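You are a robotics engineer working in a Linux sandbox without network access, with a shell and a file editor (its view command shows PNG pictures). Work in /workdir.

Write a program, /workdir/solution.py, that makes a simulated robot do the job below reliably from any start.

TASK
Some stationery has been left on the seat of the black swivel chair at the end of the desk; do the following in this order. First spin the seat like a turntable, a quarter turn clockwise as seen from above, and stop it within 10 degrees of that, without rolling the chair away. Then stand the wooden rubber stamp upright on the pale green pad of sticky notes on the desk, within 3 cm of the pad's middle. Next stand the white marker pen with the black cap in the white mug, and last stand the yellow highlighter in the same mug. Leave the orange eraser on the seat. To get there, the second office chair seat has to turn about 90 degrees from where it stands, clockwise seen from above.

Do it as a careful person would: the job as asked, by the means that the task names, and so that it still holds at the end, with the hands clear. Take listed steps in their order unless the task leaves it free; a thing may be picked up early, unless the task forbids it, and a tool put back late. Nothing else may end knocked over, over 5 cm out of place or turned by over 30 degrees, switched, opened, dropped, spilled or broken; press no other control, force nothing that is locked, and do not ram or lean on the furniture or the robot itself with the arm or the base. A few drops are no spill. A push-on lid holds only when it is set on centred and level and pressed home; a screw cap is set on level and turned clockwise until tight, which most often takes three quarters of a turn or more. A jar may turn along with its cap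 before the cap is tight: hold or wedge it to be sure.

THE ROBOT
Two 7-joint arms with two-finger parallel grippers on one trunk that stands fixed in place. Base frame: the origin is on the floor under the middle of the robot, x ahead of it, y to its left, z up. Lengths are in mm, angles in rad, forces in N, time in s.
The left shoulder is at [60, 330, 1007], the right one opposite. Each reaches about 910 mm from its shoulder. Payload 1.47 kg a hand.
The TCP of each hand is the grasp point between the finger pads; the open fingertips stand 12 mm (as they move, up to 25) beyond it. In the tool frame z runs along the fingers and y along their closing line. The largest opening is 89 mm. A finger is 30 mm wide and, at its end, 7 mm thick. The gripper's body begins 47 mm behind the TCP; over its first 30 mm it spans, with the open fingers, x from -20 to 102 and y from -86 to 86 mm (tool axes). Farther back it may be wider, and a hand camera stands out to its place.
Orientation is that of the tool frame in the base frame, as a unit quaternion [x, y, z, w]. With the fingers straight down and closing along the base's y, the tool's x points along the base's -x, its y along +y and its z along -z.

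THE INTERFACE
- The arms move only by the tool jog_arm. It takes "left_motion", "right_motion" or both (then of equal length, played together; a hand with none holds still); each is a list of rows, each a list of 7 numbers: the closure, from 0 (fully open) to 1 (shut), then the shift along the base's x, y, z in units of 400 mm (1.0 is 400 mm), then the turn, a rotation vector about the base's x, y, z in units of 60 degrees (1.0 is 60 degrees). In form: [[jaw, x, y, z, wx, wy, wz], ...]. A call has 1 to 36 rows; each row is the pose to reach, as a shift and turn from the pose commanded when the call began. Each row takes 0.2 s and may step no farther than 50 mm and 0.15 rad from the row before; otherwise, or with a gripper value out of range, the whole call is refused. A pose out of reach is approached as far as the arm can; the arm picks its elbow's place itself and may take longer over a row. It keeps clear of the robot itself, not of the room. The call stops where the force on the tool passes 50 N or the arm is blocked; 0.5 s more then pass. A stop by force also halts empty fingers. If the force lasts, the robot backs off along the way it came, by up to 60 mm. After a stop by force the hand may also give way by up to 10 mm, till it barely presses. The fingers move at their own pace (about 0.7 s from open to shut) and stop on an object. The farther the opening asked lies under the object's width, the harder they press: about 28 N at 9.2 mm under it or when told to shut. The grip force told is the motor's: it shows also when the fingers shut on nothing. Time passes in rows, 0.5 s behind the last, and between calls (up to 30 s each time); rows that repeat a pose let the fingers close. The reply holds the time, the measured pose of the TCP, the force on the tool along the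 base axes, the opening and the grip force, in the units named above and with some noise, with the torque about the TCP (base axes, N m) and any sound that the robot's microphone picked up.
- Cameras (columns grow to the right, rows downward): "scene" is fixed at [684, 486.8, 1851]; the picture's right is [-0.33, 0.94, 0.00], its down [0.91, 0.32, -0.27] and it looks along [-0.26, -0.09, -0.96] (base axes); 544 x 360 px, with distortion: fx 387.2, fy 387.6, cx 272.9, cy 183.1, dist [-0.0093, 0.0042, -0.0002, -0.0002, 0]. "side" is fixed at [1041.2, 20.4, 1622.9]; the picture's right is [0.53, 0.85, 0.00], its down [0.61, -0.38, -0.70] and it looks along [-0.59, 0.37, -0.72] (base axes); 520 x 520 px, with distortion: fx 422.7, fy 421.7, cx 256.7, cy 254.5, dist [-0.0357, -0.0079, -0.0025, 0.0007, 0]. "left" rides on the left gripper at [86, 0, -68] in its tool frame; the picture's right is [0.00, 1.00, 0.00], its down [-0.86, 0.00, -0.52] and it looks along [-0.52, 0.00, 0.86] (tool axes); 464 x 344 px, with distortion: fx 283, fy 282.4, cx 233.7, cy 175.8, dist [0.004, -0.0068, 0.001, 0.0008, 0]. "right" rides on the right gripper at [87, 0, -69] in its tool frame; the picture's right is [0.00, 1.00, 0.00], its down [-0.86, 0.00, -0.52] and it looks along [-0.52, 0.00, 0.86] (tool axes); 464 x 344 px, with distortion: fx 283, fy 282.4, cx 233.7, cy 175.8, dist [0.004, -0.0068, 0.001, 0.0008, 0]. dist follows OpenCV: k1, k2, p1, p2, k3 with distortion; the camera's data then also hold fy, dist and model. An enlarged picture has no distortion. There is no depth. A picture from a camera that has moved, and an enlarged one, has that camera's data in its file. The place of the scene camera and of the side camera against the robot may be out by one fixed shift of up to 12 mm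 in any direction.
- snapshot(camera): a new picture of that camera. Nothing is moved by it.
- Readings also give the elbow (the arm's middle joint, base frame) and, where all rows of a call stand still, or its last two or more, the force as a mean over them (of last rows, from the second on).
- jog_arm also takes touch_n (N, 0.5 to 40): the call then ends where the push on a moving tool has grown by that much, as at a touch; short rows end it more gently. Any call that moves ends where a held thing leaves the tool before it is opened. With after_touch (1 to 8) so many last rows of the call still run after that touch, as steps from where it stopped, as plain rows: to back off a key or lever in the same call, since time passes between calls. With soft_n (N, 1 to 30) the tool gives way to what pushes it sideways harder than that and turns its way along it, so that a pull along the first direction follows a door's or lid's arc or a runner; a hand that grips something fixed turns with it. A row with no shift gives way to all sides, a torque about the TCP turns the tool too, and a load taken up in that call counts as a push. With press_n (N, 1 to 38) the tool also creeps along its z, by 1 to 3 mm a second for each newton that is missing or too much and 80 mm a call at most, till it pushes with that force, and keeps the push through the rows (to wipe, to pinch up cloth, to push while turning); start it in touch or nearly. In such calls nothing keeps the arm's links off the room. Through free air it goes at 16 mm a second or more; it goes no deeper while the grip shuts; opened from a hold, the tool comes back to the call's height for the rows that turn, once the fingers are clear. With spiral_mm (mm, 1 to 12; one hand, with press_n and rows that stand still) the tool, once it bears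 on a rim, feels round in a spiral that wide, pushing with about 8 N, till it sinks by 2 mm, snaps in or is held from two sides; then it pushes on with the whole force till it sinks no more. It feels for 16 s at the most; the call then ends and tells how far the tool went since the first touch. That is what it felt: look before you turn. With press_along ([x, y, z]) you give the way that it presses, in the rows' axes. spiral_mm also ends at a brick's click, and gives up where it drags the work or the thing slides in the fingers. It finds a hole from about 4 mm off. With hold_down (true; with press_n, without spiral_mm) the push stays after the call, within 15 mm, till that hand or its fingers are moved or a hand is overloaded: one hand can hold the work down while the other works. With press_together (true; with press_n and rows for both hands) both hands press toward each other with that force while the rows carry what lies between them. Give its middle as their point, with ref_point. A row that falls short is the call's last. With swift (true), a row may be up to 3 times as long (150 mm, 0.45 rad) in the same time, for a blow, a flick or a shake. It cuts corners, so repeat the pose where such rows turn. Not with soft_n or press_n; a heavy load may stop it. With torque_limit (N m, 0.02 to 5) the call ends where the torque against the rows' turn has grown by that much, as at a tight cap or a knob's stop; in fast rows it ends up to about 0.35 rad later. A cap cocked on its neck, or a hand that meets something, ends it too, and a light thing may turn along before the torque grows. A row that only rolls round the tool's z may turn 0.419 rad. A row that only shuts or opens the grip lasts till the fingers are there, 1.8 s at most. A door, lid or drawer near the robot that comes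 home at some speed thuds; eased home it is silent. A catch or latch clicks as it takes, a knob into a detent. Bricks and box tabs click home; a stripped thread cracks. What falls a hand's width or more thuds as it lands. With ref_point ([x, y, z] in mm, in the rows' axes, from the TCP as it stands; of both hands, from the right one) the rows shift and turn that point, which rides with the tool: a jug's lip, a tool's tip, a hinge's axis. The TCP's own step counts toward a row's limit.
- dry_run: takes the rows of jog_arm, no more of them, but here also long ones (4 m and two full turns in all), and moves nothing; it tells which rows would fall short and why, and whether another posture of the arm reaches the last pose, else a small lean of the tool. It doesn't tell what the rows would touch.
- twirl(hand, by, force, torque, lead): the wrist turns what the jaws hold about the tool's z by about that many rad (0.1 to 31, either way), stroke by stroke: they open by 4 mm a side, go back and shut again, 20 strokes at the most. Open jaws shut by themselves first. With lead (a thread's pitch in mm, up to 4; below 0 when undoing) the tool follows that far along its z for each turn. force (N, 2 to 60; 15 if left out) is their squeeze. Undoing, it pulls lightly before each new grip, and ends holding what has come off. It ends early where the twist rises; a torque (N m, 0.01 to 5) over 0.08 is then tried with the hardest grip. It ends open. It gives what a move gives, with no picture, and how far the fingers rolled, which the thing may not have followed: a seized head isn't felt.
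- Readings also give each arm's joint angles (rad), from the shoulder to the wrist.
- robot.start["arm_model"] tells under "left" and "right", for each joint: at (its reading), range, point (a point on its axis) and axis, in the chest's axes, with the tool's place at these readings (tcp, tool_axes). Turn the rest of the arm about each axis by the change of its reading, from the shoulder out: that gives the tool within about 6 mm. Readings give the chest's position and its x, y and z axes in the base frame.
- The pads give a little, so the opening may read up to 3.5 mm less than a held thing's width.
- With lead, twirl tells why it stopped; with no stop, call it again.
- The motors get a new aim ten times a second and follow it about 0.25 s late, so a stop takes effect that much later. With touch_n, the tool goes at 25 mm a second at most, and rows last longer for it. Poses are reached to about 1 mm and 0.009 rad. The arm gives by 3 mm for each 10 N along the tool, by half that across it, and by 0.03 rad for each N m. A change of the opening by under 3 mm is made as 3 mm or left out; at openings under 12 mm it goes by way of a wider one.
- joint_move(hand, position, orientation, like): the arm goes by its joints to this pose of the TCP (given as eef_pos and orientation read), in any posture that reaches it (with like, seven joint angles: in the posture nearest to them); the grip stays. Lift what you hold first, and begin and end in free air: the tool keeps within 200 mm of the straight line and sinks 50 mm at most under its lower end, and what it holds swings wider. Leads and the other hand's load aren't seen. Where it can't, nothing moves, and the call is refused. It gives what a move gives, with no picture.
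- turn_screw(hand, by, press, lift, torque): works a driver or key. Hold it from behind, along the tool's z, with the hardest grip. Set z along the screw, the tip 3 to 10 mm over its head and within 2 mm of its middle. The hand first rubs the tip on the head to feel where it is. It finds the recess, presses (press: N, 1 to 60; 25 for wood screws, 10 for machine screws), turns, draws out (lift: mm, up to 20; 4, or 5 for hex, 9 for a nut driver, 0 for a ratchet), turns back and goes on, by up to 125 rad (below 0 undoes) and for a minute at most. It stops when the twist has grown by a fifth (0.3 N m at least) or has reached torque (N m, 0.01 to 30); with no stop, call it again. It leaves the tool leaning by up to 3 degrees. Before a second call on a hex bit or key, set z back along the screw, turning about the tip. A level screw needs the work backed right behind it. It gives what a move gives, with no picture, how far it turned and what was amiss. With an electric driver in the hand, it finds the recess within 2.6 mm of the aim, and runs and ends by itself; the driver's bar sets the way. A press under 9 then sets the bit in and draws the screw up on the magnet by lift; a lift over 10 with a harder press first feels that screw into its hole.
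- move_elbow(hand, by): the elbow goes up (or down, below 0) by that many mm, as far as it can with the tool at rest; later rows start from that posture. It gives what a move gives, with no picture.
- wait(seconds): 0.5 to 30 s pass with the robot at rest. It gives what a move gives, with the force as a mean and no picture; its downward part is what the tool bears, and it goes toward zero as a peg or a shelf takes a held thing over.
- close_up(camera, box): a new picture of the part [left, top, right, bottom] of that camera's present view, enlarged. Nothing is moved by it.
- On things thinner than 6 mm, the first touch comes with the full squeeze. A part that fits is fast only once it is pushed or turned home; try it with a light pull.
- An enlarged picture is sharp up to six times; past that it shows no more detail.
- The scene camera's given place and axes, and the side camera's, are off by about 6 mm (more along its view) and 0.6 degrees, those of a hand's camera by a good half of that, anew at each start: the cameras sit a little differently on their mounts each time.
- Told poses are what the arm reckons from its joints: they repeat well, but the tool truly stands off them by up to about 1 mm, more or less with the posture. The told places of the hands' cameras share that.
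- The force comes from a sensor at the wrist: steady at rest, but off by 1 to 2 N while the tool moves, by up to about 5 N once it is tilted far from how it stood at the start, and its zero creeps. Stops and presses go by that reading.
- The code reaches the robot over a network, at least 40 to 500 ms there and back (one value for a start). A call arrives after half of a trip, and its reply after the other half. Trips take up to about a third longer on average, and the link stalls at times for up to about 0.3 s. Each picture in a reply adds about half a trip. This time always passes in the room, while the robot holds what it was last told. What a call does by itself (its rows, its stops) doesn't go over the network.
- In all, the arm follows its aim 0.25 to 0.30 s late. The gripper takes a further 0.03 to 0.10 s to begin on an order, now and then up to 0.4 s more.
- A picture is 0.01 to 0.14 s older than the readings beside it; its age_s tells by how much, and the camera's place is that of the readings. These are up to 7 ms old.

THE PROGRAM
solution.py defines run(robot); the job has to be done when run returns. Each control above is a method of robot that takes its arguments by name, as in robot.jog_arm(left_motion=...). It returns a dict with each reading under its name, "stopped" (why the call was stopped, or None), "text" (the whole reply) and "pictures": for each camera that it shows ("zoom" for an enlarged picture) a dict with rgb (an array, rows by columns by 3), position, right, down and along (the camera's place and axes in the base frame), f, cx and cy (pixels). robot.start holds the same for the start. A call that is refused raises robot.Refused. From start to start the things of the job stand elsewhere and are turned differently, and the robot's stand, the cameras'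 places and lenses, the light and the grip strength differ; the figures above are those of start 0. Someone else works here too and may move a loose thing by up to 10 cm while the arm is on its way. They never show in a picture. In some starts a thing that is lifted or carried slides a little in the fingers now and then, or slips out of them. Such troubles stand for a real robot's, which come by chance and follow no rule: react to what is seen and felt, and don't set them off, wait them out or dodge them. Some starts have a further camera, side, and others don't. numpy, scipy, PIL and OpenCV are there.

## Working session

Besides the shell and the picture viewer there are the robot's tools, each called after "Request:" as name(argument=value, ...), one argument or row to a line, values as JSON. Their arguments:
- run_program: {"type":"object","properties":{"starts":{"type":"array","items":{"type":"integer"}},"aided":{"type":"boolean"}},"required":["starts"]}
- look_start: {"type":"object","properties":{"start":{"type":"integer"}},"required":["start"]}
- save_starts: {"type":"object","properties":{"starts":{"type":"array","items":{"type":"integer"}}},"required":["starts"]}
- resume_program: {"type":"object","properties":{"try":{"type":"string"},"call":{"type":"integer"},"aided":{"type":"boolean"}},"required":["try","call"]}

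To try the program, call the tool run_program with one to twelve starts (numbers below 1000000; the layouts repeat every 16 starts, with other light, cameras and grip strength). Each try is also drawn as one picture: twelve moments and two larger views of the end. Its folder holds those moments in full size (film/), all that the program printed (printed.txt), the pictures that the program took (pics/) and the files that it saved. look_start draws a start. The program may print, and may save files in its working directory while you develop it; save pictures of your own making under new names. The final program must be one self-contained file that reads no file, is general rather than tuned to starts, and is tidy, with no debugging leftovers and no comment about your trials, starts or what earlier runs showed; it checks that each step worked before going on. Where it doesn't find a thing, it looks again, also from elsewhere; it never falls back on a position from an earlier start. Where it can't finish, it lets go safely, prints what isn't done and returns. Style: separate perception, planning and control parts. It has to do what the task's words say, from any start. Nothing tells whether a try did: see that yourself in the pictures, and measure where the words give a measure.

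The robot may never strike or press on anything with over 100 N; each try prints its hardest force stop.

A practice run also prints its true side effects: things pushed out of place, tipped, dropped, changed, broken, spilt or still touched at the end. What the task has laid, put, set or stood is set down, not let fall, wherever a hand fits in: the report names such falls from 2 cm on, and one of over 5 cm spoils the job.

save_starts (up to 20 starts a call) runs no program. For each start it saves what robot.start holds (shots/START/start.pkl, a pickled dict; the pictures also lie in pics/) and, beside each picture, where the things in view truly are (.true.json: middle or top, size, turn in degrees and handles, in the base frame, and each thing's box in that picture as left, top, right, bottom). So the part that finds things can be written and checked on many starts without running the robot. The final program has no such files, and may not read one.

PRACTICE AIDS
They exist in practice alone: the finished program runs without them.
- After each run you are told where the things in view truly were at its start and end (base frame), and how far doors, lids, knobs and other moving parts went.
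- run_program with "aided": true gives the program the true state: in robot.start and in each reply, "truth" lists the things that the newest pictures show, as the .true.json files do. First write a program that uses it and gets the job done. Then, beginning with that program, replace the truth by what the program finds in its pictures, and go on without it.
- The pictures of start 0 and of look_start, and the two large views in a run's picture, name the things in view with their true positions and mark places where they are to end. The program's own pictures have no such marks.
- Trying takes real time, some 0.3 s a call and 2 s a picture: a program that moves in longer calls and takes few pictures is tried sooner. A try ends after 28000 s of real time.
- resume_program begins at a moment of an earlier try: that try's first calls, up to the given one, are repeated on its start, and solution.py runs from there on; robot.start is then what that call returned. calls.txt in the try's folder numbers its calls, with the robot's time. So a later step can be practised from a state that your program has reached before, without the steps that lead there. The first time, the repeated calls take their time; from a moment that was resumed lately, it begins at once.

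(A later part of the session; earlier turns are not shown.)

```bash
cd /workdir; cat src/c_planning.py
```

```text
# ======================================================================================
# Planning
# ======================================================================================

CAMERA_IN_TOOL = Pose(np.array([86.0, 0.0, -68.0]), turn(NORTH, -31 * DEG))


def fingertip(opening):
    """How far the fingertips stand beyond the TCP; their linkage draws them back as they open."""
    return np.sqrt(55.0 ** 2 - (opening / 2 - 9) ** 2) - 29.8


def finger_balls(opening):
    half, tip = opening / 2, fingertip(opening)
    one = [[x, half + 3.5, tip - z, 4] for x in (-12, -4, 4, 12) for z in (4, 18, 34)]
    one += [[0, half + 8, tip - z, 8] for z in (15, 28, 42)]
    return np.array(one + [[x, -y, z, r] for x, y, z, r in one], float)


def hand_balls(opening):
    half, tip = opening / 2, fingertip(opening)
    side = [[0, half + 17, tip - 55, 14], [0, half + 33, tip - 73, 16], [0, 32, -68, 25],
            [0, 22, -100, 34], [0, 17, -130, 39], [0, 42, -165, 15]]
    middle = [[0, 0, -68, 25], [0, 0, -165, 43], [0, 0, -205, 46], [0, 0, -245, 48], [-42, 0, -92, 20],
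              [-42, 0, -110, 20], [92, 0, -83, 24], [66, 0, -107, 11], [50, 0, -117, 11]]
    return np.array(middle + side + [[x, -y, z, r] for x, y, z, r in side], float)


def tool_balls(opening, load=None):
    return np.concatenate([finger_balls(opening), hand_balls(opening)] + ([load.balls()] if load else []))


class Kinematics:
    """Forward and inverse kinematics of one arm, for many postures at a time."""

    def __init__(self, start, side):
        model = start["arm_model"][side]
        chest = Pose(np.array(start["chest position"], float), np.array(start["chest axes"], float).T)
        self.reference = np.array(model["at"])
        self.limits = np.array(model["range"])
        self.limits[[1, 5], 0] = -0.95, -1.3  # the elbow stays in front, and the hand isn't bent far back
        self.points = chest.apply(model["point"])
        self.axes = unit(np.array(model["axis"]) @ chest.R.T)
        self.tool = chest @ Pose(np.array(model["tcp"]),
                                 Rotation.from_matrix(np.array(model["tool_axes"]).T).as_matrix())
        self.shoulder = self.points[0]
        self.skews = np.array([np.cross(np.eye(3), axis) for axis in self.axes])

    def forward(self, q):
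        """TCP places, tool axes, joint points and joint axes."""
        change = np.atleast_2d(q) - self.reference
        count = len(change)
        R, shift = np.tile(np.eye(3), (count, 1, 1)), np.zeros((count, 3))
        points, axes = np.empty((count, 7, 3)), np.empty((count, 7, 3))
        for j, skew in enumerate(self.skews):
            points[:, j], axes[:, j] = R @ self.points[j] + shift, R @ self.axes[j]
            angle = change[:, j, None, None]
            R = R @ (np.eye(3) + np.sin(angle) * skew + (1 - np.cos(angle)) * (skew @ skew))
            shift = points[:, j] - R @ self.points[j]
        return R @ self.tool.p + shift, R @ self.tool.R, points, axes

    def pose(self, q):
        p, R, _, _ = self.forward(q)
        return Pose(p[0], R[0])

    def solve(self, p, R, q, steps, ease=0):
        """Damped least squares from q; the first `ease` steps also untwist the arm."""
        q = np.array(q, float)
        for step in range(steps + 1):
            p_now, R_now, points, axes = self.forward(q)
            D = R @ R_now.transpose(0, 2, 1)
            sine = np.stack([D[:, 2, 1] - D[:, 1, 2], D[:, 0, 2] - D[:, 2, 0], D[:, 1, 0] - D[:, 0, 1]], 1) / 2
            angle = np.arctan2(np.linalg.norm(sine, axis=1), (np.trace(D, axis1=1, axis2=2) - 1) / 2)
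            error = np.concatenate([(p - p_now) / 300, unit(sine) * angle[:, None]], 1)
            if step == steps:
                return q, np.abs(error).max(1) < 3e-3
            Jt = np.concatenate([np.cross(axes, p_now[:, None] - points) / 300, axes], 2)
            J = Jt.transpose(0, 2, 1)
            drift = -q * [0, 0, 0.06, 0, 0.06, 0, 0.03] * (step < ease)
            rest = error[..., None] - J @ drift[..., None]
            move = drift + (Jt @ np.linalg.solve(J @ Jt + 1e-3 * np.eye(6), rest))[..., 0]
            move *= np.minimum(1, 0.5 / (np.abs(move).max(1, keepdims=True) + 1e-9))
            q = np.clip(q + move, self.limits[:, 0] + 0.12, self.limits[:, 1] - 0.12)

    def postures(self, poses):
        """Several postures for each pose: (index of the pose, joint angles) of those that reach it."""
        p, R = np.array([pose.p for pose in poses]), np.array([pose.R for pose in poses])
        offset = p - 150 * R[:, :, 2] - self.shoulder
        swing = np.arctan2(offset[:, 1], offset[:, 0]) * self.axes[0, 2]
        seeds = []
        for twist, roll in itertools.product((0.0, -0.9, 0.9), (-1.6, 1.6)):
            seed = np.tile([0, 0.4, twist, 1.7, 0, 1.0, roll], (len(poses), 1))
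            seed[:, 0] = swing - 0.6 * twist
            seeds.append(seed)
        index = np.tile(np.arange(len(poses)), len(seeds))
        q, reached = self.solve(p[index], R[index], np.concatenate(seeds), steps=30, ease=8)
        return index[reached], q[reached]

    def strain(self, q):
        """Cost of awkward postures: near a joint's end, at full stretch, twisted, elbow low."""
        q = np.atleast_2d(q)
        points = self.forward(q)[2]
        spare = np.minimum(q - self.limits[:, 0], self.limits[:, 1] - q)
        stretch = np.linalg.norm(points[:, 4] - self.shoulder, axis=1)
        return (6 * (np.maximum(0, 0.5 - spare) ** 2).sum(1) + (np.maximum(0, stretch - 615) / 25) ** 2
                + 0.12 * (q[:, 2] ** 2 + q[:, 4] ** 2) + np.maximum(0, self.shoulder[2] - points[:, 3, 2]) / 80)

    def balls(self, q, tool):
        """Centres (postures, balls, 3) and radii of the given tool balls and then the arm's links."""
        p, R, points, axes = self.forward(q)
        elbow, wrist = points[:, 3], points[:, 4]
        forearm = axes[:, 4] * np.sum((elbow - wrist) * axes[:, 4], 1, keepdims=True)
        links = [(wrist + share * forearm, radius) for share, radius in
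                 ((0, 70), (0.18, 76), (0.38, 70), (0.58, 58), (0.78, 60), (0.97, 66))]
        links += [(elbow, 80), ((self.shoulder + 2 * points[:, 2]) / 3, 76)]
        centres = np.concatenate([tool[:, :3] @ R.transpose(0, 2, 1) + p[:, None],
                                  np.stack([centre for centre, _ in links], 1)], 1)
        return centres, np.concatenate([tool[:, 3], [radius for _, radius in links]])


class Obstacles:
    """Boxes (pose, half sizes), upright tubes (x, y, inner r, outer r, z0, z1) and balls."""

    def __init__(self, boxes=(), tubes=(), balls=()):
        self.boxes, self.tubes, self.balls = list(boxes), list(tubes), list(balls)

    def __add__(self, other):
        return Obstacles(self.boxes + other.boxes, self.tubes + other.tubes, self.balls + other.balls)

    def distance(self, points):
        best = np.full(points.shape[:-1], 1e4)
        for pose, half in self.boxes:
            best = np.minimum(best, self._signed(np.abs((points - pose.p) @ pose.R) - half))
        for x, y, inner, outer, low, high in self.tubes:
            r = np.hypot(points[..., 0] - x, points[..., 1] - y)
            beyond = np.stack([np.maximum(inner - r if inner else -r - outer, r - outer),
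                               np.maximum(low - points[..., 2], points[..., 2] - high)], -1)
            best = np.minimum(best, self._signed(beyond))
        for group in self.balls:
            if len(group):
                gap, nearest = cKDTree(group[:, :3]).query(points)
                best = np.minimum(best, gap - group[nearest, 3])
        return best

    def gap(self, balls):
        return float((self.distance(balls[..., :3]) - balls[..., 3]).min())

    @staticmethod
    def _signed(beyond):
        return np.linalg.norm(np.maximum(beyond, 0), axis=-1) + np.minimum(beyond.max(-1), 0)


def box(low, high, within=None):
    low, high = np.array(low, float), np.array(high, float)
    pose = Pose((low + high) / 2)
    return (within @ pose if within else pose), np.abs(high - low) / 2


def chair_obstacles(chair, sunk=0.0):
    boxes = [box([-SEAT_HALF_WIDTH, SEAT_FRONT, 0], [SEAT_HALF_WIDTH, SEAT_REAR, SEAT_TOP - sunk], chair),
             box([-SPINE_HALF_WIDTH - 7, SPINE_FRONT - 3, 380], [SPINE_HALF_WIDTH + 7, SPINE_REAR + 50, 600], chair),
             box([-BACK_HALF_WIDTH - 12, -BACK_HALF_THICKNESS - BACK_BULGE - 4, -15],
                 [BACK_HALF_WIDTH + 12, BACK_HALF_THICKNESS + 25, BACK_HEIGHT + 15], chair @ backrest_pose())]
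    for side in (-1, 1):
        boxes += [box([side * ARMREST_IN, ARMREST_FRONT, ARMREST_UNDER], [side * ARMREST_OUT, ARMREST_REAR, ARMREST_TOP], chair),
                  box([side * (POST_IN - 5), -POST_HALF_WIDTH - 5, 380], [side * (POST_OUT + 5), POST_HALF_WIDTH + 5, ARMREST_UNDER], chair)]
    return Obstacles(boxes)


def desk_obstacles(desk, sunk=0.0):
    """The desk. Beyond its near end, where the job is done, things of unknown height may stand."""
    return Obstacles([box([0, -2000, -DESK_TOP], [2000, 0, -sunk], desk), box([0, -2000, 0], [2000, -DESK_END - 250, 280], desk),
                      box([DESK_END + 200, -2000, 0], [2000, 0, 280], desk)])


def mug_obstacles(mug):
    return Obstacles(tubes=[(mug[0], mug[1], MUG_BORE, MUG_RADIUS, DESK_TOP, MUG_RIM),
                            (mug[0], mug[1], MUG_RADIUS, MUG_HANDLE_REACH, DESK_TOP, MUG_RIM - 12)])


def room_obstacles(room, without=(), sunk=0.0):
    """All that stands in the room but the named things. The seat and the desk top count as so much lower."""
    if room.chair is None or room.desk is None:
        return Obstacles([box([200, -2000, 0], [2000, 2000, BACK_HEAD[2] + 50])])
    obstacles = chair_obstacles(room.chair, sunk) + desk_obstacles(room.desk, sunk)
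    if room.mug is not None:
        obstacles += mug_obstacles(room.mug)
    if room.bin is not None:
        obstacles += Obstacles(tubes=[(room.bin[0], room.bin[1], 0, BIN_RADIUS + 8, DESK_TOP, BIN_RIM + 15)])
    return obstacles + Obstacles(balls=[thing.balls() for name, thing in room.things.items() if name not in without])


def trunk_obstacles(shoulders):
    """The robot's mounting plate, pedestal and mast, and the posts that the arms stand on."""
    plate = shoulders[0][2] - 267
    return Obstacles([box([-110, -460, plate - 60], [176, 460, plate])],
                     [(0, 0, 0, 110, 0, plate), (-60, 0, 0, 40, plate, 2000)]
                     + [(x, y, 0, 68, plate, z + 60) for x, y, z in shoulders])


@dataclass
class Approach:
    """A way in: from the hover pose, where the arm has the posture q, by the gate to the goal."""
    goal: Pose
    gate: Pose
    hover: Pose
    q: np.ndarray
    cost: float
    choice: object = None

    def past_goal(self, distance):
        return self.goal.shifted(distance * unit(self.goal.p - self.gate.p))


def route(to_gate, to_hover):
    """Shifts from a goal along its way out, the last three of them from the gate to the hover pose."""
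    return np.concatenate([np.linspace(0, to_gate, 4), np.linspace(to_gate, to_hover, 3)[1:]])


def straight(to_hover, gate):
    return route(gate * unit(to_hover), to_hover)


def swept(balls, shifts):
    return np.concatenate([balls + [*shift, 0] for shift in shifts])


def tightness(gap):
    return (np.maximum(0, 14 - gap) / 5) ** 2


def shunning(ways, failures):
    """The ways, cheapest first, with those put back that resemble a tool pose which failed."""
    for way, pose in itertools.product(ways, failures):
        way.cost += 4 * np.exp(-(way.goal.distance_to(pose) / 20) ** 2 - (way.goal.angle_to(pose) / 0.5) ** 2)
    return sorted(ways, key=lambda way: way.cost)


class Planner:
    """Finds clear postures and paths for one arm among given obstacles."""
    OWN_LINKS = 3  # the balls nearest the shoulder, which may lie beside the arm's own post

    def __init__(self, kinematics, trunk):
        self.kin, self.trunk = kinematics, trunk

    def clearance(self, q, tool, obstacles):
        centres, radii = self.kin.balls(q, tool)
        own = (self.trunk.distance(centres) - radii)[:, :-self.OWN_LINKS]
        return np.minimum((obstacles.distance(centres) - radii).min(1), own.min(1))

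    def follow(self, q, lines, tool, obstacles_at):
        """Track lines of poses (one per posture) as jog_arm would.

        Gives, per posture and step: joint angles, clearance (negative where out of reach) and strain.
        """
        track, gaps, strains = [], [], []
        for step in range(len(lines[0])):
            p, R = np.array([line[step].p for line in lines]), np.array([line[step].R for line in lines])
            q, reached = self.kin.solve(p, R, q, steps=5)
            track.append(q)
            gaps.append(np.where(reached, self.clearance(q, tool, obstacles_at(step)), -1e3))
            strains.append(self.kin.strain(q))
        return np.stack(track, 1), np.stack(gaps, 1), np.stack(strains, 1)

    def approaches(self, candidates, tool, obstacles):
        """Of the candidates (goal, route, cost, choice), the clear ones, cheapest first."""
        if not candidates:
            return []
        goals, routes, costs, choices = zip(*candidates)
        index, q = self.kin.postures(goals)
        clear = self.clearance(q, tool, obstacles) > 2 if len(q) else []
        index, q = index[clear], q[clear]
        if not len(q):
            return []
        lines = [[goals[i].shifted(shift) for shift in routes[i]] for i in index]
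        track, gaps, strains = self.follow(q, lines, tool, lambda step: obstacles)
        cost = strains.max(1) + tightness(gaps.min(1)) + np.array(costs)[index]
        return [Approach(lines[k][0], lines[k][-3], lines[k][-1], track[k, -1], cost[k], choices[index[k]])
                for k in np.argsort(cost) if gaps[k].min() > 2]

    def path(self, start, goal, tool, obstacles, margin=30.0):
        """Joint-space waypoints from start to goal, or None. Two random trees grow till they meet."""
        ends = np.array([start, goal])
        end_gaps, end_places = self.clearance(ends, tool, obstacles), self.kin.forward(ends)[0]

        def advance(a, b):
            """The share of each line from a to b that keeps the margin, which narrows toward tight ends."""
            shares = np.linspace(0, 1, int(joint_distance(a, b).max() / 30) + 2)
            done = np.zeros(len(a))
            going = np.arange(len(a))
            for first in range(1, len(shares), 8):
                part = shares[first:first + 8]
                q = (a[going, None] + part[:, None] * (b - a)[going, None]).reshape(-1, 7)
                away = np.linalg.norm(self.kin.forward(q)[0][:, None] - end_places, axis=2)
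                needed = np.minimum(margin, (end_gaps - 3 + 0.1 * away).min(1))
                count = np.cumprod((self.clearance(q, tool, obstacles) >= needed).reshape(len(going), -1), 1).sum(1)
                done[going] = shares[first - 1 + count]
                going = going[count == len(part)]
                if not len(going):
< truncated lines 301-306 >
...Tree(goal)]
        for attempt in range(24):
            growing, other = trees[attempt % 2], trees[1 - attempt % 2]
            aims = growing.nodes[rng.integers(len(growing.nodes), size=40)]
            aims = aims + rng.uniform(0, 0.5, (40, 1)) * (other.nodes[0] - aims) + rng.normal(size=(40, 7)) * rng.uniform(0.1, 0.5, (40, 1))
            aims = np.clip(aims, self.kin.limits[:, 0] + 0.15, self.kin.limits[:, 1] - 0.15)
            fresh, _ = growing.extend(aims, advance)
            if len(fresh):
                met, source = other.extend(growing.nodes[fresh], advance, whole=True)
                if len(met):
                    chains = [(growing.chain(fresh[k]) + other.chain(m)[::-1])[::1 - 2 * (attempt % 2)] for m, k in zip(met, source)]
                    return straightened(np.array(min(chains, key=lambda c: joint_distance(np.array(c[1:]), np.array(c[:-1])).sum())), advance)
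        return None


def joint_distance(a, b):
    """About how far the arm's parts move between two postures."""
    return np.linalg.norm((a - b) * [750, 750, 550, 500, 300, 300, 150], axis=-1)


class Tree:
    """Postures, each joined to its parent by a clear line."""

    def __init__(self, root):
        self.nodes, self.parents = root[None], [None]

    def extend(self, aims, advance, whole=False):
        """Grow toward the aims. Gives the new nodes (with whole, those that arrived) and their aims' numbers."""
        parents = joint_distance(aims[:, None], self.nodes).argmin(1)
        origins = self.nodes[parents]
        shares = advance(origins, aims)
        grown = np.flatnonzero(shares > 0.15)
        numbers = len(self.nodes) + np.arange(len(grown))
        self.nodes = np.concatenate([self.nodes, (origins + shares[:, None] * (aims - origins))[grown]])
        self.parents += list(parents[grown])
        wanted = shares[grown] >= whole
        return numbers[wanted], grown[wanted]

    def chain(self, number):
        """The postures from the root to a node."""
        return [] if number is None else self.chain(self.parents[number]) + [self.nodes[number]]


def straightened(chain, advance):
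    """The waypoints after the first, without those that a clear line can skip."""
    waypoints = []
    while len(chain) > 1:
        clear = advance(np.repeat(chain[:1], len(chain) - 1, 0), chain[1:]) == 1
        chain = chain[1 + np.flatnonzero(clear).max(initial=0):]
        waypoints.append(chain[0])
    return waypoints


def plan_turns(planner, chair, angle, surroundings):
    """Grips on an armrest to swivel the seat, best first. Each one's choice is how much of the angle it makes."""
    tilts = [(along, 0) for along in (-35, -25, -12, 0, 12, 25, 35)] + [(0, -15), (0, 15)]
    candidates = []
    for side, y, (along, across), facing in itertools.product((-1, 1), (-100, -50, 0, 55, 80), tilts, (-1, 1)):
        place = np.array([side * (ARMREST_IN + ARMREST_OUT) / 2, y, ARMREST_TOP - 11])
        grip = chair @ Pose(place, turn(NORTH, across * DEG) @ turn(EAST, along * DEG) @ frame(-UP, facing * NORTH))
        candidates.append((grip, straight(-110 * grip.R[:, 2], 50), abs(along) / 40 + abs(across) / 6 + 0.5 * (y > 70), None))
    tool = tool_balls(FULL_OPENING)
    ways = planner.approaches(candidates, tool, chair_obstacles(chair) + surroundings)
    if not ways:
        return []
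    angles = np.linspace(0, angle, int(abs(angle) / (9 * DEG)) + 2)

    def sweep(poses):
        lines = [[pose.turned(UP, a, chair.p) for a in angles] for pose in poses]
        return planner.follow(np.array([way.q for way in ways]), lines, tool,
                              lambda k: chair_obstacles(chair.turned(UP, angles[k], chair.p)) + surroundings)

    _, hover_gaps, _ = sweep([way.hover for way in ways])
    _, gaps, strains = sweep([way.goal for way in ways])
    can_leave = np.cumprod((gaps > 7) & (strains < 3), axis=1) * (hover_gaps > 9)
    for way, steps, strain in zip(ways, can_leave, strains):
        last = np.flatnonzero(steps).max(initial=0)
        way.choice = angles[last]
        way.cost += strain[:last + 1].max() + (last < len(angles) - 1) * (8 - 4 * angles[last] / angle)
    return sorted((way for way in ways if way.choice), key=lambda way: way.cost)


# A grasp's slant is the angle between the fingers and the thing's way down once it stands:
# 0 is from straight above, 90 from the side with the camera on top, -90 with the camera below.
SLANTS_STANDING = (0, 20, 35, 50, -20, -35, -50)
SLANTS_LYING = (80, 90, 70, 60, 100, -70, -55, -45)
GRIP_FROM_TOP = {STAMP: RADIUS[STAMP], MARKER: 18.0, HIGHLIGHTER: 12.0}
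GRASP_OPENING = {STAMP: 60.0, MARKER: 42.0, HIGHLIGHTER: 42.0}
RELEASE_OPENING = {STAMP: 50.0, MARKER: 32.0, HIGHLIGHTER: 30.0}
TIP_GAP = 1.5
RELAY_COST = 10.0  # of laying a thing on the desk and taking it anew
SUNK = 12.0  # the planner's allowance for fingers and loads that come down to a support on purpose


def lowest_finger(R, opening):
    """Height of the fingers' lowest point over the TCP."""
    balls = finger_balls(opening)
    return float((balls[:, :3] @ R[2] - balls[:, 3]).min())


@dataclass
class Grasp:
    """How to take a thing: by which end, at what slant, and how the fingers' closing line lies."""
    by_foot: bool
    slant: float
    closing: float
    roll: float
    opening: float

    def pose(self, thing):
        up = -thing.axis if self.by_foot else thing.axis
        point = thing.middle + up * (LENGTH[thing.name] / 2 - GRIP_FROM_TOP[thing.name])
        if thing.upright:
            up, y = UP, heading(self.closing)
        else:
            # Fingers that are slanted or askew meet the thing with their corners, so they grip farther in.
            point = point - up * (max(0, 75 - abs(self.slant)) / 3 + 1.35 * max(0, abs(self.closing) / DEG - 18))
            y = turn(up, self.roll) @ unit(np.cross(up, UP)) * np.sign(self.slant)
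            up, y = turn(UP, self.closing) @ up, turn(UP, self.closing) @ y
        across, slant = np.cross(up, y), self.slant * DEG
        R = np.column_stack([np.sin(slant) * up + np.cos(slant) * across, y, np.sin(slant) * across - np.cos(slant) * up])
        if thing.upright:
            return Pose(point - 5 * R[:, 2], R)
        lowest = min(lowest_finger(R, 2 * RADIUS[thing.name]), lowest_finger(R, self.opening))
        depth = (thing.support + TIP_GAP - lowest - point[2]) / -R[2, 2]
        return Pose(point - depth * R[:, 2], R)

    def settled(self, thing):
        """The thing once the fingers have shut: they swing a pen into line, but not the stamp's round knob."""
        return thing if thing.name == STAMP else replace(thing, pose=thing.pose.turned(UP, self.closing, self.pose(thing).p))

    def swings_freely(self, thing, obstacles, area):
        """Whether that swing meets nothing and leaves the pen's middle on the area."""
        if thing.name == STAMP or not self.closing:
            return True
        swung = self.settled(thing)
        return area.holds(swung.middle) and obstacles.gap(np.concatenate([swung.balls(), (swung.balls() + thing.balls()) / 2])) > -3

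    def load(self, thing):
        return Thing(thing.name, self.pose(thing).inverse() @ self.settled(thing).pose)

    def cost(self, thing):
        if thing.upright:
            return abs(self.slant - 20) / 50
        return (abs(abs(self.slant) - (60 if thing.name == STAMP else 85)) / 15 + 2 * (self.slant < 0)
                + 0.2 * self.by_foot + 12 * abs(self.roll) + 8 * abs(self.closing))


def grasp_families(thing):
    """Lists of grasps with one opening each. The later lists are for pens in tight corners."""
    opening = GRASP_OPENING[thing.name]
    if thing.upright:
        return [[Grasp(False, slant, closing * DEG, 0, opening) for slant in SLANTS_STANDING for closing in range(0, 360, 20)]]
    ends, families = [False], [((0, 18, -18), opening)]
    if thing.name != STAMP:
        ends, families = [False, True], families + [((38, -38), 70.0), ((52, -52), 86.0)]
    return [[Grasp(by_foot, slant, yaw * DEG, roll * DEG, wide)
             for by_foot, slant, yaw, roll in itertools.product(ends, SLANTS_LYING, yaws, (0, 12, -12))]
            for yaws, wide in families]


def plan_grasps(planner, room, name):
    """Ways to take the thing; their choices are Grasps."""
    thing = room.things[name]
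    obstacles, gate = room_obstacles(room, {name}, SUNK), 45.0 if name == STAMP else 32.0
    area = seat_area(room.chair) if thing.support == SEAT_TOP else desk_area(room.desk)
    inward = unit(at_height(room.chair.apply([0, SEAT_FRONT, 0]) - thing.middle, 0)) * (thing.support == SEAT_TOP)

    def candidate(grasp):
        """With the better way out for hand and load: straight, or bent away from under the back and the armrests."""
        goal = grasp.pose(thing)
        hand, load, along = moved(tool_balls(grasp.opening), goal), grasp.settled(thing).balls(), -goal.R[:, 2]
        outs = [(0.0, straight(120 * unit(UP + along), gate)), (0.5, route(gate * along, gate * along + 55 * UP + 90 * inward))]
        gaps = [min(obstacles.gap(swept(hand, out[1:])), obstacles.gap(swept(load, out[-2:]))) for _, out in outs]
        cost, out = min(((extra + tightness(gap) / 2, out) for (extra, out), gap in zip(outs, gaps)), key=lambda pair: pair[0])
        return (goal, out, grasp.cost(thing) + cost, grasp) if max(gaps) > 2 else None

    for grasps in grasp_families(thing):
        candidates = [candidate(each) for each in grasps if each.swings_freely(thing, obstacles, area)]
        ways = planner.approaches(list(filter(None, candidates)), tool_balls(grasps[0].opening), obstacles)
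        if ways:
            break
    return ways


def standing_frame(load):
    """In the tool frame: origin at the end that goes down, z up along the thing, x away from the hand."""
    up, foot = load.axis, load.pose.p
    if load.name != STAMP and np.linalg.norm(foot) < np.linalg.norm(foot + up * LENGTH[load.name]):
        up, foot = -up, foot + up * LENGTH[load.name]
    return Pose(foot, frame(up, np.cross(up, NORTH) * (1 if up[0] >= -0.05 else -1)))


def plan_standing(planner, room, load):
    """Ways to stand the stamp on the pad, or a pen in the mug, leaning away from the hand and past the other pen."""
    in_mug = {name: thing.balls() for name, thing in room.things.items() if thing.support == MUG_FLOOR}
    if load.name == STAMP:
        middle, lean, gate, rise, offsets, in_mug = room.pad, 0.0, 25.0, 120.0, [np.zeros(3)], {}
    else:
        middle, lean, gate, rise, offsets = room.mug, 10 * DEG, MUG_RIM - MUG_FLOOR + 20, 150.0, [2 * EAST]
        offsets += [18 * heading(angle * DEG) for angle in (100, 140, 180, 220, 260) if in_mug]
    tool, from_foot = tool_balls(RELEASE_OPENING[load.name], load), standing_frame(load).inverse()
    other_pen, candidates = Obstacles(balls=in_mug.values()), []
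    for swing, offset in itertools.product((0, -15, 15, -30, 30, -50, 50, -75, 75), offsets):
        facing = turn(UP, azimuth(middle - planner.kin.shoulder) + swing * DEG)
        goal = Pose(middle + facing @ offset, facing @ turn(NORTH, lean)) @ from_foot
        out = straight(rise * UP - 0.6 * facing @ offset, gate)
        crowding = tightness(other_pen.gap(swept(moved(tool, goal), out)))
        candidates.append((goal, out, (swing / 45) ** 2 + crowding, len(candidates)))
    least = min(cost for _, _, cost, _ in candidates)
    candidates = [(goal, out, cost - least, number) for goal, out, cost, number in candidates]
    return planner.approaches(candidates, tool, room_obstacles(room, in_mug, SUNK))


def plan_laying(planner, room, load, patches, shoulders):
    """Ways to leave the load on one of the desk's bare patches, best where both arms reach it."""
    def cost(patch):
        reach = max(np.linalg.norm((patch.p - shoulder)[:2]) for shoulder in shoulders)
        crowding = sum(max(0, 170 - np.linalg.norm((patch.p - place)[:2])) for place in (room.pad, room.mug))
        return max(0, reach - 560) / 25 + crowding / 40

    candidates = [(patch.turned(UP, about, patch.p) @ rest @ load.pose.inverse(), straight(120 * UP, 35), cost(patch) + 4 * rank, None)
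                  for patch in sorted(patches, key=cost)[:60] for about in (0, np.pi)
                  for rank, rest in enumerate(rests(load.name))]
    return planner.approaches(candidates, tool_balls(GRASP_OPENING[load.name], load), room_obstacles(room, (), SUNK))


def plan_taking(planners, room, name, failures):
    """For each arm, its better ways to take the thing. They also cost what follows: standing it, or a relay."""
    thing, best, plans = room.things[name], np.inf, {}
    relay_cost = RELAY_COST * (1 if thing.support == SEAT_TOP else 3)
    for arm, planner in planners.items():
        onward, ways = {}, []
        for way in shunning(plan_grasps(planner, room, name), failures):
            if way.cost < best + 3:
                slant = way.choice.slant
                if slant not in onward:
                    standing = plan_standing(planner, room, way.choice.load(thing))
                    onward[slant] = standing[0].cost if standing else relay_cost
                ways.append(replace(way, cost=way.cost + onward[slant]))
                best = min(best, ways[-1].cost)
        if ways:
            plans[arm] = sorted(ways, key=lambda way: way.cost)
    return plans


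def plan_views(planner, target, bearing, slope, distance, tool, obstacles):
    """Postures whose hand camera looks at the target along about that bearing and downward slope."""
    poses, costs = [], []
    for swing, tip, scale, roll in itertools.product((0, -25, 25, -55, 55), (0, -16, 16), (1, 1.3, 0.82), (0, 180)):
        level = heading(bearing + swing * DEG)
        along, sideways = np.cos(slope + tip * DEG) * level - np.sin(slope + tip * DEG) * UP, np.cross(level, UP)
        R = turn(along, roll * DEG) @ np.column_stack([np.cross(sideways, along), sideways, along])
        poses.append(Pose(target - scale * distance * along, R @ turn(NORTH, -2 * DEG)) @ CAMERA_IN_TOOL.inverse())
        sight = obstacles.distance(target - np.linspace(100, scale * distance, 12)[:, None] * along).min()
        costs.append((swing / 30) ** 2 + (tip / 16) ** 2 + 15 * (scale - 1) ** 2 + 5 * ramp(sight, 40, 0))
    index, q = planner.kin.postures(poses)
    if not len(q):
        return []
    gap = planner.clearance(q, tool, obstacles)
    cost = np.array(costs)[index] + planner.kin.strain(q) + np.maximum(0, 70 - gap) / 20
    return [Approach(*3 * [poses[index[k]]], q[k], cost[k]) for k in np.argsort(cost) if gap[k] > 35]


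def plan_parking(planner, tool, obstacles):
    """High up on the arm's own side."""
    shoulder = planner.kin.shoulder
    candidates = [(Pose(shoulder + [x, np.sign(shoulder[1]) * y, 240], frame(-UP, heading(angle * DEG))), straight(UP, 1), cost, None)
                  for x, y, cost in ((270, 230, 0), (340, 80, 2)) for angle in range(0, 360, 60)]
    return planner.approaches(candidates, tool, obstacles)
```

```bash
cd /workdir; cat src/d_control.py
```

```text
# ======================================================================================
# Control
# ======================================================================================

class Arm:
    """One arm: its latest readings and its ways of moving. A move that goes wrong raises Trouble."""
    ROW_TIME = 0.2
    JOINT_STEP = (0.6, 0.6, 0.7, 0.8, 1.0, 1.0, 1.6)

    def __init__(self, rig, side):
        self.rig, self.side = rig, side
        self.kin = Kinematics(rig.robot.start, side)
        self.closure = 0.0
        self.load = None  # the Thing in the fingers, with its pose in the tool frame
        self.parked = False
        self.read(rig.robot.start)

    def read(self, reply):
        def value(name):
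            return reply[f"{self.side}_{name}"]

        self.pose = Pose(np.array(value("eef_pos"), float), Rotation.from_quat(value("orientation")).as_matrix())
        self.q = np.array(value("joint angles"), float)
        self.force = np.array(value("force"), float)
        self.opening = float(value("opening"))

    def tool(self):
        return tool_balls(self.opening, self.load)

    def as_obstacle(self, shift=np.zeros(3)):
        centres, radii = self.kin.balls(self.q, self.tool())
        balls = np.column_stack([centres[0] + shift, radii + 20])
        return Obstacles(balls=[balls[radii > least] for least in (0, 30, 55)])

    def is_near(self, way):
        return (self.pose.distance_to(way.hover) < 45 and self.pose.angle_to(way.hover) < 22 * DEG
                and joint_distance(self.q, way.q) < 600)

    def _move(self, name, **arguments):
        """One call. True if it ended at a touch that was asked for."""
        stopped = self.rig.call(name, **arguments)["stopped"]
        if self.load and self.opening < 6:
            lost, self.load, self.rig.last_seen_at = self.load, None, self.pose.p
            raise Trouble(f"the {lost.name} slipped out of the fingers")
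        if stopped and "touch_n" not in arguments:
            raise Trouble(f"the {self.side} arm was stopped: {stopped}")
        return bool(stopped)

    def play(self, poses, **options):
        """Run through the poses, one a row."""
        for first in range(0, len(poses), 36):
            rows = [[self.closure, *((pose.p - self.pose.p) / 400).tolist(),
                     *(Rotation.from_matrix(pose.R @ self.pose.R.T).as_rotvec() / (60 * DEG)).tolist()]
                    for pose in poses[first:first + 36]]
            if self._move("jog_arm", **{f"{self.side}_motion": rows}, **options):
                return True
        if self.pose.distance_to(poses[-1]) > 10:
            raise Trouble(f"the {self.side} arm fell short")
        return False

    def glide(self, *goals, speed=90.0, **options):
        """Straight to one goal after the other."""
        poses = []
        for start, goal in zip((self.pose, *goals), goals):
            rows = int(np.ceil(max(start.distance_to(goal) / (speed * self.ROW_TIME), start.angle_to(goal) / 0.08, 1)))
            poses += [start.toward(goal, k / rows) for k in range(1, rows + 1)]
        return self.play(poses, **options)

    def feel(self, goal, force):
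        """Slowly toward the goal. True if something was touched on the way."""
        return self.glide(goal, speed=15.0, touch_n=force)

    def set_jaws(self, opening):
        closure = 1 - opening / FULL_OPENING
        if closure != self.closure:
            self.closure = closure
            self.play([self.pose])

    def clamp(self, width):
        """Shut the fingers slowly on something fixed, while the hand gives way till it is centred on it."""
        self.closure = 1.0
        openings = [*np.arange(self.opening - 3, width - 8, -3).tolist(), 0, 0]
        self._move("jog_arm", soft_n=3, **{f"{self.side}_motion": [[1 - each / FULL_OPENING] + 6 * [0] for each in openings]})

    def let_go(self, opening):
        self.load, self.rig.last_seen_at = None, self.pose.p
        self.set_jaws(opening)

    def travel(self, waypoints):
        """Along a joint-space path, in steps short enough to keep to it. False if the robot won't follow it."""
        self.parked = False
        for waypoint in waypoints:
            steps = int(np.ceil(np.max(np.abs(waypoint - self.q) / self.JOINT_STEP) * (2 if self.load else 1)))
            if not all(self._step(q) for q in np.linspace(self.q, waypoint, steps + 1)[1:]):
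                return False
        return True

    def _step(self, q, halvings=3):
        pose = self.kin.pose(q)
        try:
            self._move("joint_move", hand=self.side, position=pose.p.tolist(), like=q.tolist(),
                       orientation=Rotation.from_matrix(pose.R).as_quat().tolist())
        except self.rig.robot.Refused:
            return halvings > 0 and self._step((self.q + q) / 2, halvings - 1) and self._step(q, halvings - 1)
        planned, actual = self.kin.forward([q, self.q])[2]
        return np.abs(planned - actual).max() < 50


class Rig:
    """The robot: both arms and the cameras."""

    def __init__(self, robot):
        self.robot = robot
        self.arms = [Arm(self, "left"), Arm(self, "right")]
        self.first_views = {arm: View(robot.start["pictures"][arm.side]) for arm in self.arms}
        self.first_poses = {arm: arm.pose for arm in self.arms}
        self.last_seen_at = None  # where the thing that is being moved last lay or left the fingers

    def call(self, name, **arguments):
        reply = getattr(self.robot, name)(**arguments)
        for arm in self.arms:
            arm.read(reply)
        return reply

    def other(self, arm):
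        return self.arms[1 - self.arms.index(arm)]

    def nearest(self, place):
        return min(self.arms, key=lambda arm: np.linalg.norm(place - arm.kin.shoulder))

    def snapshot(self, arm):
        return View(self.robot.snapshot(camera=arm.side)["pictures"][arm.side])

    def close_up(self, arm, centre, reach):
        """An enlarged picture of what lies within reach of the centre, or the whole one if that is out of view."""
        first = self.first_views[arm]
        centre = (self.first_poses[arm] @ arm.pose.inverse()).apply(centre)
        if not first.shows(centre):
            return self.snapshot(arm)
        half = np.clip(reach / first.pixel_size(centre), first.size / 12, first.size / 2)
        middle = np.clip(first.project(centre), half, first.size - half)
        corners = np.concatenate([np.ceil(middle - half), np.floor(middle + half)]).astype(int)
        return View(self.robot.close_up(camera=arm.side, box=corners.tolist())["pictures"]["zoom"])


class Pilot:
    """Takes the arms through the room on clear paths. An idle arm is parked before the other one travels."""

    def __init__(self, rig, room):
        self.rig, self.room = rig, room
        trunk = trunk_obstacles([arm.kin.shoulder for arm in rig.arms])
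        self.planners = {arm: Planner(arm.kin, trunk) for arm in rig.arms}

    def obstacles(self, arm):
        return room_obstacles(self.room) + self.rig.other(arm).as_obstacle()

    def _reach(self, arm, ways):
        planner, obstacles = self.planners[arm], self.obstacles(arm)
        ways = [way for way in ways[:60] if planner.clearance(way.q, arm.tool(), obstacles)[0] > 0]
        for way in sorted(ways, key=lambda way: way.cost + joint_distance(arm.q, way.q) / 3000)[:6]:
            path = planner.path(arm.q, way.q, arm.tool(), obstacles)
            if path and arm.travel(path):
                return way
        raise Trouble(f"the {arm.side} arm found no clear way")

    def park(self, arm):
        if not arm.parked and not arm.load:
            self._reach(arm, plan_parking(self.planners[arm], arm.tool(), self.obstacles(arm)))
            arm.parked = True

    def go(self, arm, ways):
        """To the hover pose of the cheapest way that can be reached; gives that way."""
        if not ways:
            raise Trouble(f"the {arm.side} arm has no room for it")
        self.park(self.rig.other(arm))
        return self._reach(arm, ways)

    def outlooks(self, arm, target, distance, sides, bearing=None):
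        """Take the hand's camera to one side of the target after another, and yield at each.

        The sides are (swing from the bearing, downward slope) in degrees.
        """
        other = self.rig.other(arm)
        bearing = azimuth(target - arm.kin.shoulder) if bearing is None else bearing
        for swing, slope in sides:
            obstacles = room_obstacles(self.room)
            if other.load:
                obstacles += other.as_obstacle() + other.as_obstacle(-120 * UP)
            try:
                arm.set_jaws(FULL_OPENING)
                self.go(arm, plan_views(self.planners[arm], target, bearing + swing * DEG, slope * DEG, distance,
                                        arm.tool(), obstacles))
            except Trouble:
                continue
            yield
```

```bash
cd /workdir; cat src/e_job.py; cat dev/mk.sh; cat dev/sub.py
```

```text
# ======================================================================================
# The job
# ======================================================================================

FROM_ALL_ROUND = ((0, 72), (70, 58), (-70, 58), (0, 45), (150, 70), (-150, 70))
FROM_THE_SIDE = ((0, 35), (40, 48), (-40, 48), (0, 62))


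def merged(known, seen):
    """Two sightings of a place: their mean, unless it has been moved."""
    return (known + seen) / 2 if np.linalg.norm(seen - known) < 18 else seen


class Scout:
    """Looks about with the hands' cameras and keeps the room's record."""

    def __init__(self, pilot):
        self.pilot, self.rig, self.room = pilot, pilot.rig, pilot.room

    def views(self, arm, target, distance, sides=FROM_ALL_ROUND):
        for _ in self.pilot.outlooks(arm, target, distance, sides):
            yield self.rig.snapshot(arm)

    def survey_desk(self, arm):
        """Find the desk, the pad and the mug, and the bin, which is in the way."""
        room, desk = self.room, find_desk(self.rig.first_views[arm])
        for side in FROM_ALL_ROUND:
            missing = room.pad is None or room.mug is None
            if missing or room.bin is None:
                ahead = DESK_END / 2 if missing else DESK_END
                target = desk.apply([ahead, -DESK_END / 2, 0]) if desk else DESK_RANGE.pose.apply([120, -160, 0])
                for view in self.views(arm, target, 600, [side]):
                    desk = missing and find_desk(view) or desk
                    if desk:
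                        room.bin = find_bin([view], desk) if room.bin is None else room.bin
                        room.pad = find_place([view], STAMP, desk_area(desk)) if room.pad is None else room.pad
                        room.mug = find_place([view], MARKER, desk_area(desk)) if room.mug is None else room.mug
        if room.pad is None or room.mug is None:
            raise Trouble("the desk with the pad and the mug was not found")
        room.desk = desk

    def survey_chair(self, arm):
        views = list(self.rig.first_views.values())
        for view in self.views(arm, at_height((find_chair(views) or CHAIR_RANGE.pose).p, SEAT_TOP + 80), 780):
            views.append(view)
            chair = find_chair(views)
            if chair and find_chair([view], chair):
                self.room.chair = chair
                return
        raise Trouble("the chair was not found")

    def seat_views(self):
        """Views of the seat, each of which has shown where the chair stands."""
        middle = seat_area(self.room.chair).pose.p
        for view in self.views(self.rig.nearest(middle), middle, 590):
            known = self.room.chair
            seen = find_chair([view], known) or find_chair([view])
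            if seen:
                same = known.distance_to(seen) < 20 and known.angle_to(seen) < 3 * DEG
                self.room.chair = known.toward(seen, 0.25) if same else seen
                yield view

    def seat_yaw(self):
        for _ in self.seat_views():
            return yaw_of(self.room.chair)
        raise Trouble("the chair was lost from sight")

    def take_stock(self, view, area, name):
        """Record the thing, and those on the seat beside it, as seen on the area. True if it was seen."""
        things, support = self.room.things, area.pose.p[2]
        things.pop(name, None)
        for each in LENGTH:
            if each == name or support == SEAT_TOP and (each not in things or things[each].support == SEAT_TOP):
                seen = find_resting([view], each, area)
                if seen:
                    things[each] = seen
        return name in things

    def locate(self, name, last_place):
        """Find a loose thing, beginning where it last was."""
        def on_seat():
            return any(self.take_stock(view, seat_area(self.room.chair), name) for view in self.seat_views())

        def on_desk(area, distance):
            views = self.views(self.rig.nearest(area.pose.p), area.pose.p, distance)
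            return any(self.take_stock(view, area, name) for view in views)

        desk = desk_area(self.room.desk)
        if desk.holds(last_place, slack=40) and on_desk(around(at_height(last_place, DESK_TOP), 130), 420):
            return
        if not on_seat() and not on_desk(desk, 560):
            raise Trouble(f"the {name} was not found")

    def look_closer(self, arm, name):
        """From where the hand hovers, see the thing anew. True if it was seen."""
        thing, view = self.room.things[name], self.rig.snapshot(arm)
        if not self.take_stock(view, around(at_height(thing.middle, thing.support), 110), name):
            seen = find_again(view, thing)
            if seen:
                self.room.things[name] = seen
        return name in self.room.things

    def still_there(self, arm, name):
        return find_again(self.rig.snapshot(arm), self.room.things[name]) is not None

    def watch(self, carrier, known):
        """From the side, measure the load in the fingers and the place where it is to go, known so far as given."""
        watcher, name = self.rig.other(carrier), carrier.load.name
        target = known + (50 if name == STAMP else 130) * UP
        across = carrier.pose.R[:, 1] * np.sign(carrier.pose.R[:, 1] @ (target - watcher.kin.shoulder))
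        posts = self.pilot.outlooks(watcher, target, 420, FROM_THE_SIDE, azimuth(across))
        for _ in itertools.chain([] if watcher.parked else [None], posts):
            expected = self.room.place_of(name)
            place = find_place([self.rig.close_up(watcher, expected + 30 * UP, 190)], name, around(expected, 130), expected)
            views = [self.rig.close_up(watcher, carrier.pose.apply(carrier.load.middle), 110)]
            if name == STAMP:
                views.append(self.rig.snapshot(carrier))
            load = find_held(views, carrier.load, carrier.pose)
            if load and place is not None:
                carrier.load = load
                return self.room.shift_place(name, merged(known, place))
        raise Trouble(f"the {name} or its place could not be seen")

    def in_place(self, arm, name):
        """Whether the stamp is seen standing on the pad's middle, or the pen in the mug."""
        room = self.room
        room.things.pop(name, None)
        for _ in self.pilot.outlooks(arm, room.place_of(name) + 50 * UP, 380, FROM_ALL_ROUND[:4]):
            known = room.place_of(name)
            view = self.rig.close_up(arm, known + 40 * UP, 170)
            place = find_place([view], name, around(known, 130), known)
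            if place is None:
                continue
            room.shift_place(name, merged(known, place))
            seen = find_resting([view], name, around(place, 45)) if name == STAMP else find_in_mug([view], name, place)
            if seen:
                room.things[name] = replace(seen, pose=seen.pose.shifted(room.place_of(name) - place))
                return name != STAMP or seen.upright and np.linalg.norm(seen.pose.p - place) < 22
        return False

    def bare_patches(self, arm):
        area = desk_area(self.room.desk)
        for view in self.views(arm, area.pose.p, 560):
            patches = find_bare_patches(view, area)
            if patches:
                return patches
        raise Trouble("no bare patch was seen on the desk")


class Job:
    """The steps of the task, each tried until it is seen to be done."""
    ORDER = (STAMP, MARKER, HIGHLIGHTER)
    ATTEMPTS = 8

    def __init__(self, robot):
        self.room, self.rig = Room(), Rig(robot)
        self.pilot = Pilot(self.rig, self.room)
        self.scout = Scout(self.pilot)
        self.undone = ["seat", *self.ORDER]
        self.failures = []  # tool poses at which a grasp or a setting down went wrong

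    def carry_out(self):
        left, right = self.rig.arms
        self.scout.survey_desk(right)
        self.scout.survey_chair(left)
        wanted_yaw = yaw_of(self.room.chair) - np.pi / 2
        self.spin_seat(wanted_yaw, 4 * DEG)
        for name in self.ORDER:
            self.deliver(name, self.room.chair.p)
        for name in self.ORDER[:-1]:
            if not self.scout.in_place(self.rig.nearest(self.room.place_of(name)), name):
                self.undone.append(name)
                self.deliver(name, self.room.place_of(name))
        if abs(wrap(wanted_yaw - self.scout.seat_yaw())) > 8 * DEG:
            self.undone.append("seat")
            self.spin_seat(wanted_yaw, 4 * DEG)

    def attempts(self, what):
        yield from range(self.ATTEMPTS)
        raise Trouble(f"{what} failed {self.ATTEMPTS} times")

    def spin_seat(self, wanted_yaw, tolerance):
        for _ in self.attempts("turning the seat"):
            with tolerating_trouble():
                self.swivel(wrap(wanted_yaw - yaw_of(self.room.chair)))
            if abs(wrap(wanted_yaw - self.scout.seat_yaw())) <= tolerance:
                return self.undone.remove("seat")

    def swivel(self, angle):
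        """Lead the seat round by an armrest, by as much of the angle as one grip allows."""
        room, arm = self.room, self.rig.nearest(self.room.chair.p)
        arm.set_jaws(FULL_OPENING)
        ways = plan_turns(self.pilot.planners[arm], room.chair, angle, desk_obstacles(room.desk) + mug_obstacles(room.mug))
        way = self.pilot.go(arm, shunning(ways, self.failures))
        hover, at_rest = room.chair.inverse() @ way.hover, arm.force
        try:
            arm.glide(way.gate)
            if arm.feel(way.goal, 6):
                self.failures.append(way.goal)
                raise Trouble("a finger came down on the armrest")
            arm.clamp(ARMREST_OUT - ARMREST_IN)
            if abs(arm.opening - (ARMREST_OUT - ARMREST_IN)) > 12:
                raise Trouble("the fingers missed the armrest")
            sideways = room.chair.R[:, 0]
            room.chair = room.chair.shifted((arm.pose.p - way.goal.p) @ sideways * sideways)
            stretches = int(abs(way.choice) / (12 * DEG)) + 1
            for step in [0.0] + [way.choice / stretches] * stretches:
                outward = unit(at_height(arm.pose.p - room.chair.p, 0))
                relief = np.clip(0.12 * (arm.force - at_rest) @ outward, -3, 3) * outward  # so the chair isn't dragged
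                arm.play([arm.pose.turned(UP, share * step, room.chair.p).shifted(share * relief)
                          for share in np.linspace(0, 1, 8 if step else 2)[1:]])
                room.chair = room.chair.turned(UP, step, room.chair.p).shifted(relief)
        finally:
            arm.set_jaws(FULL_OPENING)
            arm.glide(room.chair @ hover)

    def deliver(self, name, last_place):
        """Fetch the thing and stand it in its place, by way of the desk if the first grasp doesn't allow that."""
        for _ in self.attempts(f"moving the {name}"):
            self.scout.locate(name, last_place)
            self.rig.last_seen_at = self.room.things[name].middle
            with tolerating_trouble():
                arm, way = self.line_up(name)
                self.take(arm, way, name)
                ways = plan_standing(self.pilot.planners[arm], self.room, arm.load)
                if ways:
                    self.stand(arm, ways)
                    if self.scout.in_place(arm, name):
                        return self.undone.remove(name)
            self.empty_hands()
            last_place = self.rig.last_seen_at

    def line_up(self, name):
        """Hover over the thing until a look at it calls for only a small correction. Gives the arm and its way in."""
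        arm = None
        for looks in self.attempts(f"lining up over the {name}"):
            plans = plan_taking(self.pilot.planners, self.room, name, self.failures)
            if not plans:
                raise Trouble(f"no hand can get at the {name}")
            best = min(plans, key=lambda each: plans[each][0].cost)
            for way in plans.get(arm, []):
                if arm.is_near(way) and way.cost < plans[best][0].cost + 1.5 * looks:
                    return arm, way
            arm = best
            arm.set_jaws(plans[arm][0].choice.opening)
            way = self.pilot.go(arm, plans[arm])
            if not self.scout.look_closer(arm, name):
                self.failures.append(way.goal)
                raise Trouble(f"the {name} is no longer where it was")

    def take(self, arm, way, name):
        try:
            arm.set_jaws(way.choice.opening)
            arm.glide(way.hover, way.gate)
            if not self.scout.still_there(arm, name):
                raise Trouble(f"the {name} has been moved")
            if arm.feel(way.goal, 4) and arm.pose.distance_to(way.goal) > 5:
                raise Trouble(f"a finger touched something beside the {name}")
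            arm.set_jaws(0)
            if abs(arm.opening - 2 * RADIUS[name]) > 6:
                raise Trouble(f"the fingers missed the {name}")
            arm.load = way.choice.load(self.room.things.pop(name))
        except Trouble:
            self.failures.append(way.goal)
            arm.set_jaws(way.choice.opening)
            raise
        finally:
            arm.glide(way.gate, way.hover)

    def stand(self, arm, ways):
        """Bring the load over its place, correct the aim by eye, and set it down by touch."""
        name, planner = arm.load.name, self.pilot.planners[arm]
        known = self.room.place_of(name)
        way = self.pilot.go(arm, shunning(ways, self.failures))
        for attempt in self.attempts(f"setting the {name} down"):
            self.scout.watch(arm, known)
            ways, last = shunning(plan_standing(planner, self.room, arm.load), self.failures), way
            kept = [way for way in ways if way.choice == last.choice and way.cost < ways[0].cost + 1.5]
            way = min(kept, key=lambda way: joint_distance(way.q, last.q)) if kept else None
            if not way or way.goal.distance_to(last.goal) > 20 or way.goal.angle_to(last.goal) > 12 * DEG:
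                arm.glide(last.hover)
                near = [each for each in kept + ways if arm.is_near(each) and each.cost < ways[0].cost + 1.5]
                way = near[0] if near else self.pilot.go(arm, ways)
                arm.glide(way.hover)
                continue
            settled = arm.pose.distance_to(way.gate) < 4 + 2 * attempt and arm.pose.angle_to(way.gate) < (4 + attempt) * DEG
            arm.glide(way.gate, speed=60)
            if settled:
                if arm.feel(way.past_goal(28), 3) and arm.pose.p[2] < way.goal.p[2] + 19:
                    return self.release(arm)
                self.failures.append(way.goal)
                arm.glide(way.hover, speed=60)

    def release(self, arm):
        arm.let_go(RELEASE_OPENING[arm.load.name])
        arm.glide(arm.pose.shifted(50 * unit(UP - arm.pose.R[:, 2])), speed=50)
        arm.glide(arm.pose.shifted(70 * UP))

    def lay_down(self, arm):
        """Leave the load on a bare patch of the desk, for either hand to take it anew."""
        patches = self.scout.bare_patches(self.rig.other(arm))
        shoulders = [each.kin.shoulder for each in self.rig.arms]
        way = self.pilot.go(arm, plan_laying(self.pilot.planners[arm], self.room, arm.load, patches, shoulders))
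        arm.glide(way.gate)
        arm.feel(way.past_goal(15), 3)
        self.release(arm)

    def lower(self, arm):
        """Set the load down on whatever lies under it."""
        if arm.feel(Pose(at_height(arm.pose.p, SEAT_TOP), arm.pose.R), 3):
            self.release(arm)

    def empty_hands(self):
        for arm in self.rig.arms:
            for put_down in (self.lay_down, self.lay_down, self.lower):
                if arm.load:
                    with tolerating_trouble():
                        put_down(arm)
            if arm.load:
                raise Trouble(f"the {arm.load.name} could not be put down")

    def clear_hands(self):
        with tolerating_trouble():
            self.empty_hands()
        for arm in self.rig.arms:
            with tolerating_trouble():
                self.pilot.park(arm)


def run(robot):
    job = Job(robot)
    try:
        job.carry_out()
    except (Trouble, robot.Refused) as trouble:
        print(f"Stopped, as {trouble}. Not done: {', '.join(job.undone) or 'the last check'}.")
    else:
        print("Done: the seat is turned, the stamp stands on the pad and both pens stand in the mug.")
    job.clear_hands()
cd /workdir; cat src/[a-e]_*.py > dev/lib.py
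case "$1" in dev) cat src/[a-e]_*.py dev/harness.py $2 > solution.py;; final) cat src/[a-e]_*.py > solution.py;; esac
printf '\ndef chair_pose(x, y, yaw):\n    return Pose(np.array([x, y, 0.0]), turn(UP, yaw))\n' >> dev/lib.py
def sub(f,*pairs):
    f='/workdir/src/'+{'a':'a_common','b':'b_perception','c':'c_planning','d':'d_control','e':'e_job'}[f]+'.py'
    s=open(f).read()
    for a,b in pairs:
        assert s.count(a)==1,(f,a,s.count(a)); s=s.replace(a,b)
    open(f,'w').write(s)
```

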